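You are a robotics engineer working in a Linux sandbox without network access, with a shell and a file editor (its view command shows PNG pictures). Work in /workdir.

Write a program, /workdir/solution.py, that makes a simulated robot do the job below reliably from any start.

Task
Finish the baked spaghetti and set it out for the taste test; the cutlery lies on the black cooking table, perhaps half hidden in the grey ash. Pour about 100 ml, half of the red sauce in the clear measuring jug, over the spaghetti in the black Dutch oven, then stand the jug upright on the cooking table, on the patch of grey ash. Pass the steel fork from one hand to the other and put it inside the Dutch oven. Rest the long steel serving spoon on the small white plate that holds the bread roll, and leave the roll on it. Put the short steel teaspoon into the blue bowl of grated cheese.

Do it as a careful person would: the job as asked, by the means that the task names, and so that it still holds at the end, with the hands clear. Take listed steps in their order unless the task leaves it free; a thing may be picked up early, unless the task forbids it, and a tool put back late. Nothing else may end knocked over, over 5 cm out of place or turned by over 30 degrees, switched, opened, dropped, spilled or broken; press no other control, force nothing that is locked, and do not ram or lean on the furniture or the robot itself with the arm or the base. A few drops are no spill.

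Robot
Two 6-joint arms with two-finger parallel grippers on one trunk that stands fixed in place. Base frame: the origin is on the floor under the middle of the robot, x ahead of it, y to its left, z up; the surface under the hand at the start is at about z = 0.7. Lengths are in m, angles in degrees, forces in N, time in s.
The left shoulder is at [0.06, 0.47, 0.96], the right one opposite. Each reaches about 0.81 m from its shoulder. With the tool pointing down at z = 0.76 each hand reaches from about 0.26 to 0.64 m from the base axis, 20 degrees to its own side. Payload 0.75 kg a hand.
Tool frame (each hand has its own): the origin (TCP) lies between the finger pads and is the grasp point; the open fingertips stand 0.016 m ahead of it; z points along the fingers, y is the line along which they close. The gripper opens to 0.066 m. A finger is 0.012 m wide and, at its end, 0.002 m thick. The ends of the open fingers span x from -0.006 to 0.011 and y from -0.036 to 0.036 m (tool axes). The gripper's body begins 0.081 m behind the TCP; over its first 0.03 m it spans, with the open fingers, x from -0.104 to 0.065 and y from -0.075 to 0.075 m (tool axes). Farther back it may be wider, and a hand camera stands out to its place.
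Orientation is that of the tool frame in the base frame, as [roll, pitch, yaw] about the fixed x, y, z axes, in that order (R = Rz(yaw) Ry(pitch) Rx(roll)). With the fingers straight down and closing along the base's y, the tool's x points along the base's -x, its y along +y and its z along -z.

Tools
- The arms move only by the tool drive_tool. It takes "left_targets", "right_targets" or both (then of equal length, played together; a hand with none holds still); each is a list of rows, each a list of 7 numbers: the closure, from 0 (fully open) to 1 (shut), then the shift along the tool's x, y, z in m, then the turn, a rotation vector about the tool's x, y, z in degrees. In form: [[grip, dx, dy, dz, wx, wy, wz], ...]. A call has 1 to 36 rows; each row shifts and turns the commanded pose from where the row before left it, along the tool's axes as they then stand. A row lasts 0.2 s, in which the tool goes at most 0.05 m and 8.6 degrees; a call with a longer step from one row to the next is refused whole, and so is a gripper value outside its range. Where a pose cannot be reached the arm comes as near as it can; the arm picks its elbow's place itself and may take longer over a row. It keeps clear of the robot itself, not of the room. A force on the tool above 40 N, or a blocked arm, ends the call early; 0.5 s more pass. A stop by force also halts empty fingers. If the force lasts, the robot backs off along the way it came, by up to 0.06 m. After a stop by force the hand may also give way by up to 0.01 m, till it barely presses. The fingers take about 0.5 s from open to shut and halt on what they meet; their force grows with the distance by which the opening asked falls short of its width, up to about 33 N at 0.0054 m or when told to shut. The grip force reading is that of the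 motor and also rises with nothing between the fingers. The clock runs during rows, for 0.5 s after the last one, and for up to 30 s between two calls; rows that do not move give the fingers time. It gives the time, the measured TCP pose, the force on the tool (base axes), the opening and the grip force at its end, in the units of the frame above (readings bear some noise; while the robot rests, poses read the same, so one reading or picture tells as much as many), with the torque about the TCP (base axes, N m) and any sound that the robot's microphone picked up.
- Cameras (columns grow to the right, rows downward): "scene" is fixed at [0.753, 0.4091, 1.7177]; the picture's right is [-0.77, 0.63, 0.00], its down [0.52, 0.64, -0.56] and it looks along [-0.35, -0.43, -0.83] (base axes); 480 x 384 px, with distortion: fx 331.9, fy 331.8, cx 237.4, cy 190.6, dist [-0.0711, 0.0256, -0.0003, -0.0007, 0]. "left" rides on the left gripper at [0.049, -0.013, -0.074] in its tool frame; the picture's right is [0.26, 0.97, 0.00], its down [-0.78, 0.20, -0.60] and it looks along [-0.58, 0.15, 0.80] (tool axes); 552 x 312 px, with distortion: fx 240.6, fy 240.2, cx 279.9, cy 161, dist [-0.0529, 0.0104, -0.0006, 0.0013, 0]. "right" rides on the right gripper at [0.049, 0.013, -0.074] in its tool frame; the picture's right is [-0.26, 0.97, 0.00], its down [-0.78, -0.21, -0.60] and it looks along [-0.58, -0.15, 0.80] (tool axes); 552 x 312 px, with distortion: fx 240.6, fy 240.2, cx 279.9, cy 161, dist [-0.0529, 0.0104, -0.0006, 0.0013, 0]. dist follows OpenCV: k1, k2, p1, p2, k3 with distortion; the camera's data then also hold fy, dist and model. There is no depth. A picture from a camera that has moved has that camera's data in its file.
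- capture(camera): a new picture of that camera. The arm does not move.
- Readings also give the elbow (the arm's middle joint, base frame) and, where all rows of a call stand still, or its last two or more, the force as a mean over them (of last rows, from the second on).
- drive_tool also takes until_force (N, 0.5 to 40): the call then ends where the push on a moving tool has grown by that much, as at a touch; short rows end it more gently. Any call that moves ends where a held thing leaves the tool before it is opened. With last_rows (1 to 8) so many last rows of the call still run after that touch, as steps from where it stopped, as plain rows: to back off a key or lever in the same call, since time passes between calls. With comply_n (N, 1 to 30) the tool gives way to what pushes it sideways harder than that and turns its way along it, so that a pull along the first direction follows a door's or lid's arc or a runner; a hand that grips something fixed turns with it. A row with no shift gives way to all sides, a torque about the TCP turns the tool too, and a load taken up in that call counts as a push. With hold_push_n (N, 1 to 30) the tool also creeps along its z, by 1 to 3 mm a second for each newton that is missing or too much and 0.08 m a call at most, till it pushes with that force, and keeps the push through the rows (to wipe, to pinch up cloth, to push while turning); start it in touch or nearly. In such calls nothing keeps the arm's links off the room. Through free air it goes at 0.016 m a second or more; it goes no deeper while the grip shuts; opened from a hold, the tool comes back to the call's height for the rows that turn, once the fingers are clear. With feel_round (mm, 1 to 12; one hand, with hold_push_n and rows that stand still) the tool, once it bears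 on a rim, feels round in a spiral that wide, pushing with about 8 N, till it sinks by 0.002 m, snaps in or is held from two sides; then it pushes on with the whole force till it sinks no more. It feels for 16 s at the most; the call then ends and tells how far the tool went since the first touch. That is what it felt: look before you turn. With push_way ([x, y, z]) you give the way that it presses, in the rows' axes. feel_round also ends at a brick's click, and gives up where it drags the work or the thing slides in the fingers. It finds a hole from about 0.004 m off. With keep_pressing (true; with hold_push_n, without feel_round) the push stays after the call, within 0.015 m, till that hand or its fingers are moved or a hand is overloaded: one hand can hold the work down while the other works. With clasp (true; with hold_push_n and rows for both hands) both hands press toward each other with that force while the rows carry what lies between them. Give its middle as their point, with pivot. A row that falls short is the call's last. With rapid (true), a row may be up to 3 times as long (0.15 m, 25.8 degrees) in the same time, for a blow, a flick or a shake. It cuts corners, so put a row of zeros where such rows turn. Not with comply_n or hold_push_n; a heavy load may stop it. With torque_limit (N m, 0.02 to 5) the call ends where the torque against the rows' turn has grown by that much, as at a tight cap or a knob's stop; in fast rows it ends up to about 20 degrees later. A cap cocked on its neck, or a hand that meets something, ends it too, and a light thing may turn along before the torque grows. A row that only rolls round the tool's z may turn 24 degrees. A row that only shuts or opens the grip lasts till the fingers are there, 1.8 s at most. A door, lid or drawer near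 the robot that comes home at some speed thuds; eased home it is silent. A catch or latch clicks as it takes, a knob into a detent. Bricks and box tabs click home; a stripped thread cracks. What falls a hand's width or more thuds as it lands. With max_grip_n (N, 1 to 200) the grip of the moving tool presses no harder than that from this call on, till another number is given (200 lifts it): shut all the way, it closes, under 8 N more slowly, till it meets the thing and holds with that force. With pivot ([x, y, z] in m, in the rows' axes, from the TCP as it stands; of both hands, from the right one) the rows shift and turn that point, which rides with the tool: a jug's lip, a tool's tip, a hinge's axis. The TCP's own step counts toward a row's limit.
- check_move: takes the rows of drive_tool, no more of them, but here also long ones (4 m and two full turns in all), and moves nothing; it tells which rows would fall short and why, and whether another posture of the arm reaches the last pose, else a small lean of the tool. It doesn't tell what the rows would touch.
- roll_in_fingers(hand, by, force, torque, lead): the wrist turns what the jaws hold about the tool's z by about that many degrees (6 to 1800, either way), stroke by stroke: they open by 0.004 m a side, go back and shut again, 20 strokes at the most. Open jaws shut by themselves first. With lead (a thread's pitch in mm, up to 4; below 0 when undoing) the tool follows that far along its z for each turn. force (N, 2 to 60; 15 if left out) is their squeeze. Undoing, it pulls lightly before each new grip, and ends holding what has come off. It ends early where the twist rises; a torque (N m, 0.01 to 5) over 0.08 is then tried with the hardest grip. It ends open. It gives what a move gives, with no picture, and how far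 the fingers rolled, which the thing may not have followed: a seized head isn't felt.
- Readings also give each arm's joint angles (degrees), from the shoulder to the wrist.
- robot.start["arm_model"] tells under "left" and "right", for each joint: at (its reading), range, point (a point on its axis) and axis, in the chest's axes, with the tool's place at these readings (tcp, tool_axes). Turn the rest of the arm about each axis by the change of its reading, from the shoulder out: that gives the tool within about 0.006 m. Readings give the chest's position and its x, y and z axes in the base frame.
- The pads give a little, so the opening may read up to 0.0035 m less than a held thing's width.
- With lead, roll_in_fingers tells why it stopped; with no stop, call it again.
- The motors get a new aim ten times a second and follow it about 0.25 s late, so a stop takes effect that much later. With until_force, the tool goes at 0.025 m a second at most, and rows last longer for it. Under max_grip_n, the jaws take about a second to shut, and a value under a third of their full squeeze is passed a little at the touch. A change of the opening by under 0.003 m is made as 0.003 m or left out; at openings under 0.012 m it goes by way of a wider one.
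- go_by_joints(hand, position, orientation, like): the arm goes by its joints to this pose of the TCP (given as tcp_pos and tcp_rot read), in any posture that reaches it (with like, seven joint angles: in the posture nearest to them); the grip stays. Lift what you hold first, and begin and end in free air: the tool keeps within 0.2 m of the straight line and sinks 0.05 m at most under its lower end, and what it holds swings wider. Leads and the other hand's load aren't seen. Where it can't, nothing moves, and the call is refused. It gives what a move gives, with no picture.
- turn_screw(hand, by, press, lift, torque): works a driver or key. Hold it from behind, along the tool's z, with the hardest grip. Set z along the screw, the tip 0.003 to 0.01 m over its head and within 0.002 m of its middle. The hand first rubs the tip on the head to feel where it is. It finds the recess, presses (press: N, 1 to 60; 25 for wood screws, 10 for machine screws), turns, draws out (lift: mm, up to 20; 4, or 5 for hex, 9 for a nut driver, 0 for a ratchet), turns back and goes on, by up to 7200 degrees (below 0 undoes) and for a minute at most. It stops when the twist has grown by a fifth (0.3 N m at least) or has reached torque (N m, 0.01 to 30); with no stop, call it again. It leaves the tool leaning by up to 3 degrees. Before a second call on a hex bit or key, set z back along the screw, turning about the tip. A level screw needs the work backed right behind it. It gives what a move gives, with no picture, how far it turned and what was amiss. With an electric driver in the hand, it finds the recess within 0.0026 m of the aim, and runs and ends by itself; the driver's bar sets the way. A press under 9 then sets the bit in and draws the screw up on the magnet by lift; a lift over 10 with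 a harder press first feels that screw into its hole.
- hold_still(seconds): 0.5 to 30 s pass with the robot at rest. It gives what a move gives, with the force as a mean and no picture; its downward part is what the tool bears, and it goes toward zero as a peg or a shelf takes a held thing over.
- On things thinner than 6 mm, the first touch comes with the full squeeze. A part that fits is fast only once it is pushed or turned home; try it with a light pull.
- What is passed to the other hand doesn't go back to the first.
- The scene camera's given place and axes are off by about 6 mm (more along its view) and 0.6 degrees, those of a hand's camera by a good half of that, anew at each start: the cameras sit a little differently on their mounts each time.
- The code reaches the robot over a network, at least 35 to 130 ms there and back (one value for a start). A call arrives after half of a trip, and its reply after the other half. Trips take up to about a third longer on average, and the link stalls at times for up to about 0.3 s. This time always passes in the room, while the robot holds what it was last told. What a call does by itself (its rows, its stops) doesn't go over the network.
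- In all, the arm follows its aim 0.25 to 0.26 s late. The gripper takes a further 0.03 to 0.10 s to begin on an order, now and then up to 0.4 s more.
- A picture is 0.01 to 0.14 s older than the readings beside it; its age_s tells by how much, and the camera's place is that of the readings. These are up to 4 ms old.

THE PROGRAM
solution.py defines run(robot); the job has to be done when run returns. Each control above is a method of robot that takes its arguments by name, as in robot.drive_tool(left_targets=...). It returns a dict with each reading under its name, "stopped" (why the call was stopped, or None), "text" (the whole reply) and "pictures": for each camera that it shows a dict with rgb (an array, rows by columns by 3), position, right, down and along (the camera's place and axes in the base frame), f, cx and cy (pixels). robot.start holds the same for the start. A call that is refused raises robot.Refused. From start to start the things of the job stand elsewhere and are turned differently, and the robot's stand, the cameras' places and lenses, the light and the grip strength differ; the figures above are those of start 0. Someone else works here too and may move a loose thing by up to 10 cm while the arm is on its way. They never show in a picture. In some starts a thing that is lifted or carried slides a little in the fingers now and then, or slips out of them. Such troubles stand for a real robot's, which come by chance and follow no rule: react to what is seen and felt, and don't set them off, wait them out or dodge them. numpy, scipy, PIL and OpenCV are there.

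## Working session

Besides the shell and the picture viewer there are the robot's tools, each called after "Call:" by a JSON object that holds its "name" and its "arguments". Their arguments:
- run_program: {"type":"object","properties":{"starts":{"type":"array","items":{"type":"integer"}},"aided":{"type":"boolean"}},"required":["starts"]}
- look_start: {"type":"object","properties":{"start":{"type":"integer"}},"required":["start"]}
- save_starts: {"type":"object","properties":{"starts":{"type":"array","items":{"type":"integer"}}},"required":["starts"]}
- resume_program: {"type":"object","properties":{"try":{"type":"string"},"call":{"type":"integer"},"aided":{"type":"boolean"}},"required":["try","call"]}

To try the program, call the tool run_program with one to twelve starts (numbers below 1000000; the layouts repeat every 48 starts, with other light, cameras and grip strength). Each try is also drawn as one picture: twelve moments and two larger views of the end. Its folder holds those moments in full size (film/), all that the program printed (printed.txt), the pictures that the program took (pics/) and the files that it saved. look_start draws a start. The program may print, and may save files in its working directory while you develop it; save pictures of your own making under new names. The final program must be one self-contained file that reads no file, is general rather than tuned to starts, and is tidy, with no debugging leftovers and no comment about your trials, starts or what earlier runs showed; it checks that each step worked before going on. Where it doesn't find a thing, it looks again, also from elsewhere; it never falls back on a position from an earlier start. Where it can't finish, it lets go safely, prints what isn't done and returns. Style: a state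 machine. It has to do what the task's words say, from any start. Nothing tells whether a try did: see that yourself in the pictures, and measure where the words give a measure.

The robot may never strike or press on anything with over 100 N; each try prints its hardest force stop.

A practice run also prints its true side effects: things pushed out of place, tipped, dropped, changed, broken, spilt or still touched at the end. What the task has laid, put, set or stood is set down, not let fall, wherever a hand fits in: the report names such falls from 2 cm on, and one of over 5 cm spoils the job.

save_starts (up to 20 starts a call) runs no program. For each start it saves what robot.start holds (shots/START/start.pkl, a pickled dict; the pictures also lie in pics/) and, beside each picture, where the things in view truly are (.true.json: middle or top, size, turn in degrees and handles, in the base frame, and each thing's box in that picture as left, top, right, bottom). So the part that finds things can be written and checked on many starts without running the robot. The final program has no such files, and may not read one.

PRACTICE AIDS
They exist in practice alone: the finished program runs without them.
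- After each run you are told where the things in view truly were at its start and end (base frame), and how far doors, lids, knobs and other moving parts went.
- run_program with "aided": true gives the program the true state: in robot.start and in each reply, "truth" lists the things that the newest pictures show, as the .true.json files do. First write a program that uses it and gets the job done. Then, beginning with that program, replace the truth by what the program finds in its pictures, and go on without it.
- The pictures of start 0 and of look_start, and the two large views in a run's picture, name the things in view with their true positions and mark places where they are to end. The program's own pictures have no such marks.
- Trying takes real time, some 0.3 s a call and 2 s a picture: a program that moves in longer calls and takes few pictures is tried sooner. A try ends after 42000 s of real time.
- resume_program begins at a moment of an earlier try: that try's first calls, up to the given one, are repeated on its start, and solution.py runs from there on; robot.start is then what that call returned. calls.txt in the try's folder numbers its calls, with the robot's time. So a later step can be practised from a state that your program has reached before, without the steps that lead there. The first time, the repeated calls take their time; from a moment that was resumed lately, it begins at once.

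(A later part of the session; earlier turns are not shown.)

View /workdir/dev/v.png

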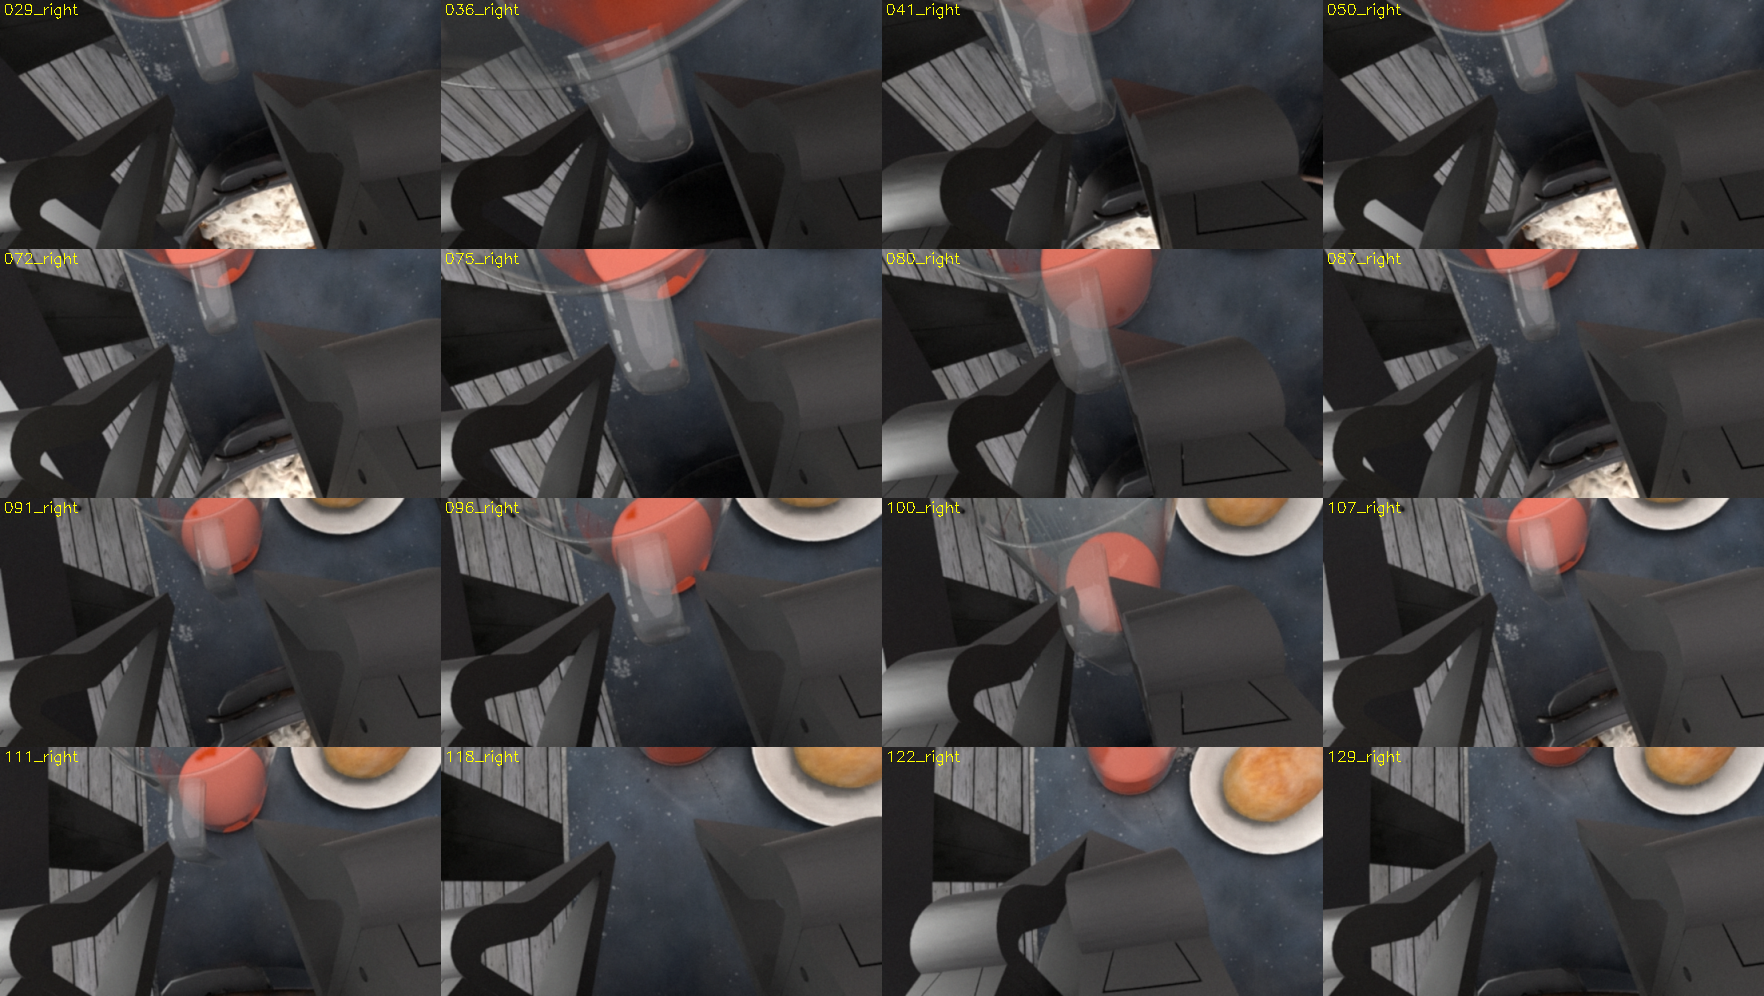

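```bash
cd /workdir && wc -l src/*.py dev/*.py && cat src/head.py src/a_geometry.py src/b_views.py
```

```text
  101 src/a_geometry.py
  292 src/b_views.py
  248 src/c_arm.py
  122 src/d_things.py
  133 src/e_room.py
  133 src/f_finding.py
   47 src/g_watch.py
    9 src/head.py
    7 dev/cache.py
   35 dev/cam.py
   28 dev/exp1.py
   35 dev/exp2.py
   38 dev/exp3.py
   84 dev/exp_core.py
   19 dev/layouts.py
   50 dev/lib.py
   15 dev/mont.py
   11 dev/rec.py
   15 dev/t1.py
   25 dev/t10.py
   22 dev/t11.py
   10 dev/t12.py
   21 dev/t13.py
   15 dev/t14.py
   19 dev/t16.py
   19 dev/t17.py
   71 dev/t2.py
   13 dev/t3.py
   16 dev/t4.py
   34 dev/t5.py
   16 dev/t6.py
    8 dev/t7.py
   39 dev/t8.py
   16 dev/t9.py
 1766 total
import copy

import cv2
import numpy as np
from scipy import linalg, ndimage, optimize
from scipy.spatial import cKDTree
from scipy.spatial.transform import Rotation


# ------------------------------------------------------------------ geometry

UP = np.array([0.0, 0.0, 1.0])
TABLE_Z, TABLE_DEPTH = 0.70, 0.39


def unit(v):
    v = np.asarray(v, float)
    return v / np.maximum(np.linalg.norm(v, axis=-1, keepdims=True), 1e-12)


def wrap(degrees):
    return (np.asarray(degrees) + 180.0) % 360.0 - 180.0


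def heading(degrees):
    """Level unit vectors with the given bearings."""
    a = np.radians(degrees)
    return np.stack([np.cos(a), np.sin(a), np.zeros_like(a)], -1)


def bearing(v):
    v = np.asarray(v)
    return np.degrees(np.arctan2(v[..., 1], v[..., 0]))


def shift(x, y=None, z=None):
    """Translations as 4 x 4 poses, from vectors or from their three parts."""
    p = np.asarray(x, float) if y is None else np.stack(np.broadcast_arrays(x, y, z), -1)
    T = np.tile(np.eye(4), p.shape[:-1] + (1, 1))
    T[..., :3, 3] = p
    return T


def turn(axis, degrees):
    """Rotations about the x, y or z axis as 4 x 4 poses."""
    a = np.radians(np.asarray(degrees, float))
    i, j = {"x": (1, 2), "y": (2, 0), "z": (0, 1)}[axis]
    T = np.tile(np.eye(4), a.shape + (1, 1))
    T[..., i, i] = T[..., j, j] = np.cos(a)
    T[..., j, i] = np.sin(a)
    T[..., i, j] = -np.sin(a)
    return T


def make_pose(R, p):
    T = shift(p)
    T[..., :3, :3] = R
    return T


def inverse(T):
    R = np.swapaxes(T[..., :3, :3], -1, -2)
    return make_pose(R, -(R @ T[..., :3, 3:])[..., 0])


def carry(T, points):
    """Points (n x 3) taken through one pose or many."""
    return np.asarray(points) @ np.swapaxes(T[..., :3, :3], -1, -2) + T[..., None, :3, 3]


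def nudged(T, change):
    """Poses shifted by change[:3] and turned about their origins by change[3:] (radians), in base axes."""
    change = np.asarray(change)
    R = Rotation.from_rotvec(change[..., 3:].reshape(-1, 3)).as_matrix().reshape(change.shape[:-1] + (3, 3))
    return make_pose(R @ T[..., :3, :3], T[..., :3, 3] + change[..., :3])


def difference(A, B):
    """The change for which nudged(A, change) is B."""
    R = B[..., :3, :3] @ np.swapaxes(A[..., :3, :3], -1, -2)
    spin = Rotation.from_matrix(R.reshape(-1, 3, 3)).as_rotvec().reshape(R.shape[:-1])
    return np.concatenate([B[..., :3, 3] - A[..., :3, 3], spin], -1)


def apart(A, B):
    """Distance (m) and angle (degrees) between poses."""
    change = difference(A, B)
    return np.linalg.norm(change[..., :3], axis=-1), np.degrees(np.linalg.norm(change[..., 3:], axis=-1))


def line(A, B):
    """Closely spaced poses along the straight way from A to B."""
    distance, angle = apart(A, B)
    count = int(max(distance / 0.008, angle / 2.5)) + 2
    return nudged(A, np.linspace(0, 1, count)[:, None] * difference(A, B))


def through(*poses):
    return np.concatenate([line(A, B) for A, B in zip(poses, poses[1:])])


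def raised(T, height):
    return shift(0, 0, height) @ T


def combinations(*values):
    """All combinations of the values, as one flat array for each argument."""
    return [v.ravel() for v in np.meshgrid(*values, indexing="ij")]


# ------------------------------------------------------------------ pictures

# Ranges of log(red / green), log(green / blue), their difference and the brightness.
COLOURS = {
    "sauce": [(0.38, 3.0), (-0.2, 1.5), (0.18, 3.0), (0.15, 1.0)],
    "bread": [(0.16, 0.7), (0.14, 0.9), (-0.4, 0.16), (0.25, 1.0)],
    "blue": [(-1.0, -0.10), (-0.35, 0.25), (-1.0, -0.12), (0.05, 1.0)],
    "cheese": [(-0.1, 0.25), (0.08, 0.5), (-0.4, 0.0), (0.15, 0.55)],
    "pale": [(-0.12, 0.25), (-0.15, 0.3), (-0.25, 0.15), (0.30, 1.0)],
    "slate": [(-0.4, -0.02), (-0.35, 0.15), (-0.25, 0.15), (0.05, 0.45)],
    "black": [(-0.5, 0.7), (-0.5, 0.5), (-0.3, 0.5), (-1.0, 0.19)],
}


class View:
    """A picture with its camera. `tool` is the read pose of the hand that carries the camera."""

    def __init__(self, picture, arm=None):
        self.rgb = np.asarray(picture["rgb"])
        self.height, self.width = self.rgb.shape[:2]
        self.K = np.array([[picture["f"], 0, picture["cx"]],
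                           [0, picture.get("fy", picture["f"]), picture["cy"]], [0, 0, 1.0]])
        self.dist = np.array(picture.get("dist", np.zeros(5)), float)
        u, _, vt = np.linalg.svd(np.array([picture["right"], picture["down"], picture["along"]]).T)
        camera = make_pose(u @ vt, picture["position"])
        self.arm = arm
        self.tool = arm.read.copy() if arm else camera
        self.open_view = arm.open_view(arm.opening) if arm else np.ones(self.rgb.shape[:2], np.float32)
        self.uncluttered = self.open_view
        self.mount = inverse(self.tool) @ camera
        self.basis = arm.error_basis(self.tool) if arm else None
        self.place(self.basis @ arm.error_weights if arm else np.zeros(6))
        self.located = False
        self.layers = {}

    def place(self, error):
        """Takes the camera's carrier to be off its reading by `error`."""
        self.error = error
        self.true_tool = nudged(self.tool, error)
        self.pose = self.true_tool @ self.mount
        self.eye = self.pose[:3, 3]

    def local(self, points):
        return (np.asarray(points) - self.eye) @ self.pose[:3, :3]

    def project(self, points):
        return self.to_pixels(self.local(points))

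    def to_pixels(self, p):
        depth = np.maximum(p[..., 2], 1e-4)
        x, y = np.clip(p[..., 0] / depth, -3, 3), np.clip(p[..., 1] / depth, -3, 3)
        k1, k2, p1, p2, _ = self.dist
        r2 = x * x + y * y
        radial = 1 + k1 * r2 + k2 * r2 * r2
        u = x * radial + 2 * p1 * x * y + p2 * (r2 + 2 * x * x)
        v = y * radial + p1 * (r2 + 2 * y * y) + 2 * p2 * x * y
        return np.stack([self.K[0, 0] * u + self.K[0, 2], self.K[1, 1] * v + self.K[1, 2]], -1)

    def slopes(self, pixels):
        pixels = np.asarray(pixels, float).reshape(-1, 1, 2)
        return cv2.undistortPoints(pixels, self.K, self.dist).reshape(-1, 2)

    def rays(self, pixels):
        s = self.slopes(pixels)
        return unit(np.c_[s, np.ones(len(s))] @ self.pose[:3, :3].T)

    def on_level(self, pixels, z):
        rays = self.rays(pixels)
        return self.eye + rays * ((z - self.eye[2]) / np.minimum(rays[:, 2], -1e-3))[:, None]

    def sample(self, image, points):
        """Values of an image of this view at the given points in space; 0 outside the picture."""
        return pick(image, self.project(points))

    def colour(self, name):
        """How well each pixel fits a colour, from -1 to 1; 0 where the fingers hide the view."""
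        if name not in self.layers:
            rgb = cv2.GaussianBlur(self.rgb.astype(np.float32), (0, 0), 0.7) + 6
            warm, yellow = np.log(rgb[..., 0] / rgb[..., 1]), np.log(rgb[..., 1] / rgb[..., 2])
            values = np.stack([warm, yellow, warm - yellow, rgb.max(-1) / 400], -1)
            low, high = np.array(COLOURS[name], np.float32).T
            inside = np.minimum(values - low, high - values).min(-1)
            self.layers[name] = np.clip(inside / 0.04, -1, 1) * self.open_view
        return self.layers[name]

    def edges(self, blur):
        if blur not in self.layers:
            self.layers[blur] = edge_field(self.rgb, self.uncluttered, blur)
        return self.layers[blur]

    def without(self, clouds, table=None):
        """This view less the edges of known things (clouds of points) and of all that is not within the table's border."""
        mask = np.ones(self.rgb.shape[:2], np.uint8)
        for cloud in clouds:
            cloud = cloud[self.local(cloud)[:, 2] > 0.03]
            if len(cloud):
                cv2.fillConvexPoly(mask, cv2.convexHull(self.project(cloud).astype(np.int32)), 0)
        if table is not None:
            pixels = np.stack(np.meshgrid(np.arange(0, self.width, 2), np.arange(0, self.height, 2)), -1)
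            spots = carry(inverse(table), self.on_level(pixels + 0.5, TABLE_Z)).reshape(pixels.shape[:2] + (3,))
            inside = (spots[..., 0] > 0.006) & (spots[..., 0] < TABLE_DEPTH - 0.008) & (spots[..., 1] < -0.006)
            mask &= cv2.resize(inside.astype(np.uint8), (self.width, self.height), interpolation=cv2.INTER_NEAREST)
        other = copy.copy(self)
        other.uncluttered = self.open_view * cv2.erode(mask, np.ones((5, 5)))
        other.layers = {key: layer for key, layer in self.layers.items() if key in COLOURS}
        return other


def edge_field(rgb, usable, blur):
    """The direction of the edge at each pixel as (cos 2a, sin 2a), shortened where the edge is faint."""
    image = np.sqrt(rgb.astype(np.float32) + 8)
    dx, dy = (cv2.Scharr(image, -1, *order, scale=1 / 32) for order in ((1, 0), (0, 1)))
    mean = np.full((1, 3), 1 / 3, np.float32)
    xx, yy, xy = (cv2.transform(a * b, mean) for a, b in ((dx, dx), (dy, dy), (dx, dy)))
    strength = (xx + yy + 0.006) ** 0.75
    field = np.dstack([(yy - xx) / strength * usable, -2 * xy / strength * usable])
    return cv2.GaussianBlur(field, (0, 0), blur)


def doubled(directions):
    """Plane directions as (cos 2a, sin 2a)."""
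    x, y = directions[..., 0], directions[..., 1]
    return np.stack([x * x - y * y, 2 * x * y], -1) / (x * x + y * y + 1e-12)[..., None]


def pick(image, pixels):
    """Interpolated values of an image at pixels (... x 2); 0 outside the picture."""
    shape = pixels.shape[:-1]
    count = int(np.prod(shape))
    flat = np.zeros((-(-max(count, 1) // 1024) * 1024, 2), np.float32)
    flat[:count] = pixels.reshape(-1, 2)
    values = cv2.remap(image, flat.reshape(-1, 1024, 2), None, cv2.INTER_LINEAR)
    return values.reshape((-1,) + image.shape[2:])[:count].reshape(shape + image.shape[2:])


def level_grid(low, high, step, z):
    """Points of a level grid; rows run along x and columns along y."""
    x, y = np.meshgrid(np.arange(low[0], high[0], step), np.arange(low[1], high[1], step), indexing="ij")
    return np.stack([x, y, np.full_like(x, z)], -1)


class TableMap:
    """Landmarks on the table top, by which the true poses of the hands are found.

    The joint readings are some degrees off. Each picture is matched to the landmarks, and a
    bundle adjustment then fits the landmarks, the pictures' poses and each arm's error model.
    """

    LOW, HIGH = (0.17, -0.25), (0.72, 0.50)
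    LEVEL, LEVEL_SPREAD, ASH_DEPTH = TABLE_Z + 0.003, 0.004, 0.0062
    SCENE_SPREAD = np.r_[[0.005] * 3, [np.radians(0.45)] * 3]
    HAND_SPREAD = np.r_[[0.0015] * 3, [np.radians(0.4)] * 3]

    def __init__(self, arms):
        self.arms = arms
        self.sift = cv2.SIFT_create(contrastThreshold=0.012)
        self.views = []
        self.points = np.zeros((0, 3))
        self.looks = np.zeros((0, 128), np.float32)
        self.heights = np.zeros(0)
        self.sightings = []

    def features(self, view):
        """Places, looks and likely heights of the marks that a picture shows on the table."""
        step = 0.001
        grid = level_grid(self.LOW, self.HIGH, step, self.LEVEL)
        pixels = view.project(grid)
        grain = max(view.eye[2] - self.LEVEL, 0.05) / view.K[0, 0]
        grey = cv2.GaussianBlur(cv2.cvtColor(view.rgb, cv2.COLOR_RGB2GRAY), (0, 0), 0.4 * step / grain)
        usable = (pick(view.open_view, pixels) > 0.99) & (unit(view.eye - grid)[..., 2] > 0.35)
        keys, looks = self.sift.detectAndCompute(pick(grey, pixels), cv2.erode(usable.astype(np.uint8), np.ones((7, 7))))
        if looks is None:
            return np.zeros((0, 3)), np.zeros((0, 128), np.float32), np.zeros(0)
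        cells = np.array([key.pt[::-1] for key in keys])
        rounded, first = np.unique(np.round(cells).astype(int), axis=0, return_index=True)
        points = np.c_[self.LOW + cells[first] * step, np.full(len(first), self.LEVEL)]
        ash, seen = (cv2.blur(layer.astype(np.float32), (45, 45))[tuple(rounded.T)]
                     for layer in (usable & (pick(view.colour("pale"), pixels) > 0), usable))
        return points, looks[first], TABLE_Z + self.ASH_DEPTH * (ash / seen) ** 3

    def match(self, points, looks, within):
        """Pairs (feature, landmark) that look alike, lie near each other and agree on one plane."""
        if len(points) < 12 or len(self.points) < 12:
            return np.zeros((2, 0), int)
        gaps = (looks ** 2).sum(1)[:, None] + (self.looks ** 2).sum(1) - 2 * looks @ self.looks.T
        near = np.hypot(*(np.subtract.outer(points[:, k], self.points[:, k]) for k in (0, 1))) < within
        gaps = np.where(near, gaps, np.inf)
        best = gaps.argmin(1)
        least = gaps.min(1)
        elsewhere = np.hypot(*(np.subtract.outer(self.points[best, k], self.points[:, k]) for k in (0, 1))) > 0.004
        ours = np.flatnonzero((least < 0.68 * np.where(elsewhere, gaps, np.inf).min(1)) & (least < 300 ** 2))
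        if len(ours) < 12:
            return np.zeros((2, 0), int)
        _, agree = cv2.findHomography(points[ours, :2], self.points[best[ours], :2], cv2.RANSAC, 0.003, maxIters=5000)
        ours = ours[agree[:, 0] > 0] if agree is not None else ours[:0]
        return np.array([ours, best[ours]])

    def add(self, view, first=False):
        """Finds the true pose of a view and keeps its landmarks. Tells whether that succeeded."""
        points, looks, heights = self.features(view)
        ours, theirs = self.match(points, looks, 0.09)
        if not first and len(ours) < 16:
            return False
        new = np.setdiff1d(np.arange(len(points)), ours)
        if len(self.points):
            crowd = cKDTree(self.points).query_ball_point(points[new], 0.01, return_length=True)
            new = new[crowd < 14]
        marks = np.r_[theirs, len(self.points) + np.arange(len(new))].astype(int)
        pixels = view.project(points[np.r_[ours, new].astype(int)])
        self.sightings.append((marks, view.slopes(pixels) if len(pixels) else pixels))
        self.points = np.vstack([self.points, points[new]])
        self.looks = np.vstack([self.looks, looks[new]])
        self.heights = np.r_[self.heights, heights[new]]
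        self.views.append(view)
        view.located = True
        self.adjust()
        return True

    def adjust(self, rounds=6):
        views, count = self.views, len(self.views)
        seen_in = np.concatenate([np.full(len(marks), k) for k, (marks, _) in enumerate(self.sightings)])
        marks = np.concatenate([marks for marks, _ in self.sightings])
        slopes = np.vstack([slopes for _, slopes in self.sightings])
        shared = np.bincount(marks)[marks] > 1
        used, mark = np.unique(marks[shared], return_inverse=True)
        which, slope = seen_in[shared], slopes[shared]
        focal = np.array([view.K[0, 0] for view in views])[which]
        prior = self.prior()
        for k in range(rounds if len(used) else 0):
            R = np.array([view.pose[:3, :3] for view in views])[which]
            eye = np.array([view.eye for view in views])[which]
            pivot = np.array([view.true_tool[:3, 3] for view in views])[which]
            X = self.points[used][mark]
            p = ((X - eye)[:, None] @ R)[:, 0]
            seen = p[:, :2] / p[:, 2:]
            miss = (slope - seen) * focal[:, None]
            scale = max(0.6, 20.0 / 4 ** k)
            weight = 1 / (1 + (miss ** 2).sum(1) / scale ** 2) / 0.6 ** 2
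            by_point = (np.swapaxes(R[:, :, :2], 1, 2) - seen[:, :, None] * R[:, None, :, 2]) * (focal / p[:, 2])[:, None, None]
            by_view = np.concatenate([-by_point, np.cross(by_point, (X - pivot)[:, None])], 2)
            point_t = np.swapaxes(by_point, 1, 2) * weight[:, None, None]
            view_t = np.swapaxes(by_view, 1, 2) * weight[:, None, None]

            PP, gp = np.zeros((len(used), 3, 3)), np.zeros((len(used), 3))
            VV, gv = np.zeros((count, 6, 6)), np.zeros((count, 6))
            VP = np.zeros((len(used), count, 6, 3))
            np.add.at(PP, mark, point_t @ by_point)
            np.add.at(gp, mark, (point_t @ miss[:, :, None])[..., 0])
            np.add.at(VV, which, view_t @ by_view)
            np.add.at(gv, which, (view_t @ miss[:, :, None])[..., 0])
            np.add.at(VP, (mark, which), view_t @ by_point)
            rise = self.heights[used] - self.points[used, 2]
            flat = self.LEVEL_SPREAD ** 2 / (self.LEVEL_SPREAD ** 2 + rise ** 2) ** 2
            plane = np.c_[self.points[used, :2], np.ones(len(used))]
            PP[:, 2, 2] += flat
            gp[:, 2] += flat * (plane @ np.linalg.solve(plane.T * flat @ plane, plane.T * flat @ rise))
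            PP = np.linalg.inv(PP + np.eye(3))
            VP = VP.reshape(len(used), 6 * count, 3)
            reduced = VP @ PP
            errors = np.concatenate([view.error for view in views])
            H = linalg.block_diag(*VV) + prior - np.tensordot(reduced, VP, ((0, 2), (0, 2)))
            g = gv.ravel() - prior @ errors - np.tensordot(reduced, gp, ((0, 2), (0, 1)))
            change = np.linalg.solve(H, g)
            self.points[used] += (PP @ (gp - change @ VP)[:, :, None])[..., 0]
            for view, step in zip(views, change.reshape(count, 6)):
                view.place(difference(view.tool, nudged(view.true_tool, step)))

        for view, (own, slopes) in zip(views, self.sightings):
            alone = ~np.isin(own, used)
            rays = np.c_[slopes[alone], np.ones(alone.sum())] @ view.pose[:3, :3].T
            self.points[own[alone]] = view.eye + rays * ((self.LEVEL - view.eye[2]) / rays[:, 2:])
        for arm in self.arms:
            own = [view for view in views if view.arm is arm]
            if own:
                basis = np.vstack([view.basis / self.HAND_SPREAD[:, None] for view in own])
                errors = np.concatenate([view.error / self.HAND_SPREAD for view in own])
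                arm.error_weights = np.linalg.solve(basis.T @ basis + np.eye(basis.shape[1]), basis.T @ errors)

    def prior(self):
        """Inverse covariance of all views' pose errors; views of one arm share its error model."""
        size = 6 * len(self.views)
        spread = np.zeros((size, size))
        for i, a in enumerate(self.views):
            for j, b in enumerate(self.views):
                block = spread[6 * i:6 * i + 6, 6 * j:6 * j + 6]
                if a.arm and a.arm is b.arm:
                    block += a.basis @ b.basis.T
                if i == j:
                    block += np.diag((self.HAND_SPREAD if a.arm else self.SCENE_SPREAD) ** 2)
        return np.linalg.inv(spread)
```

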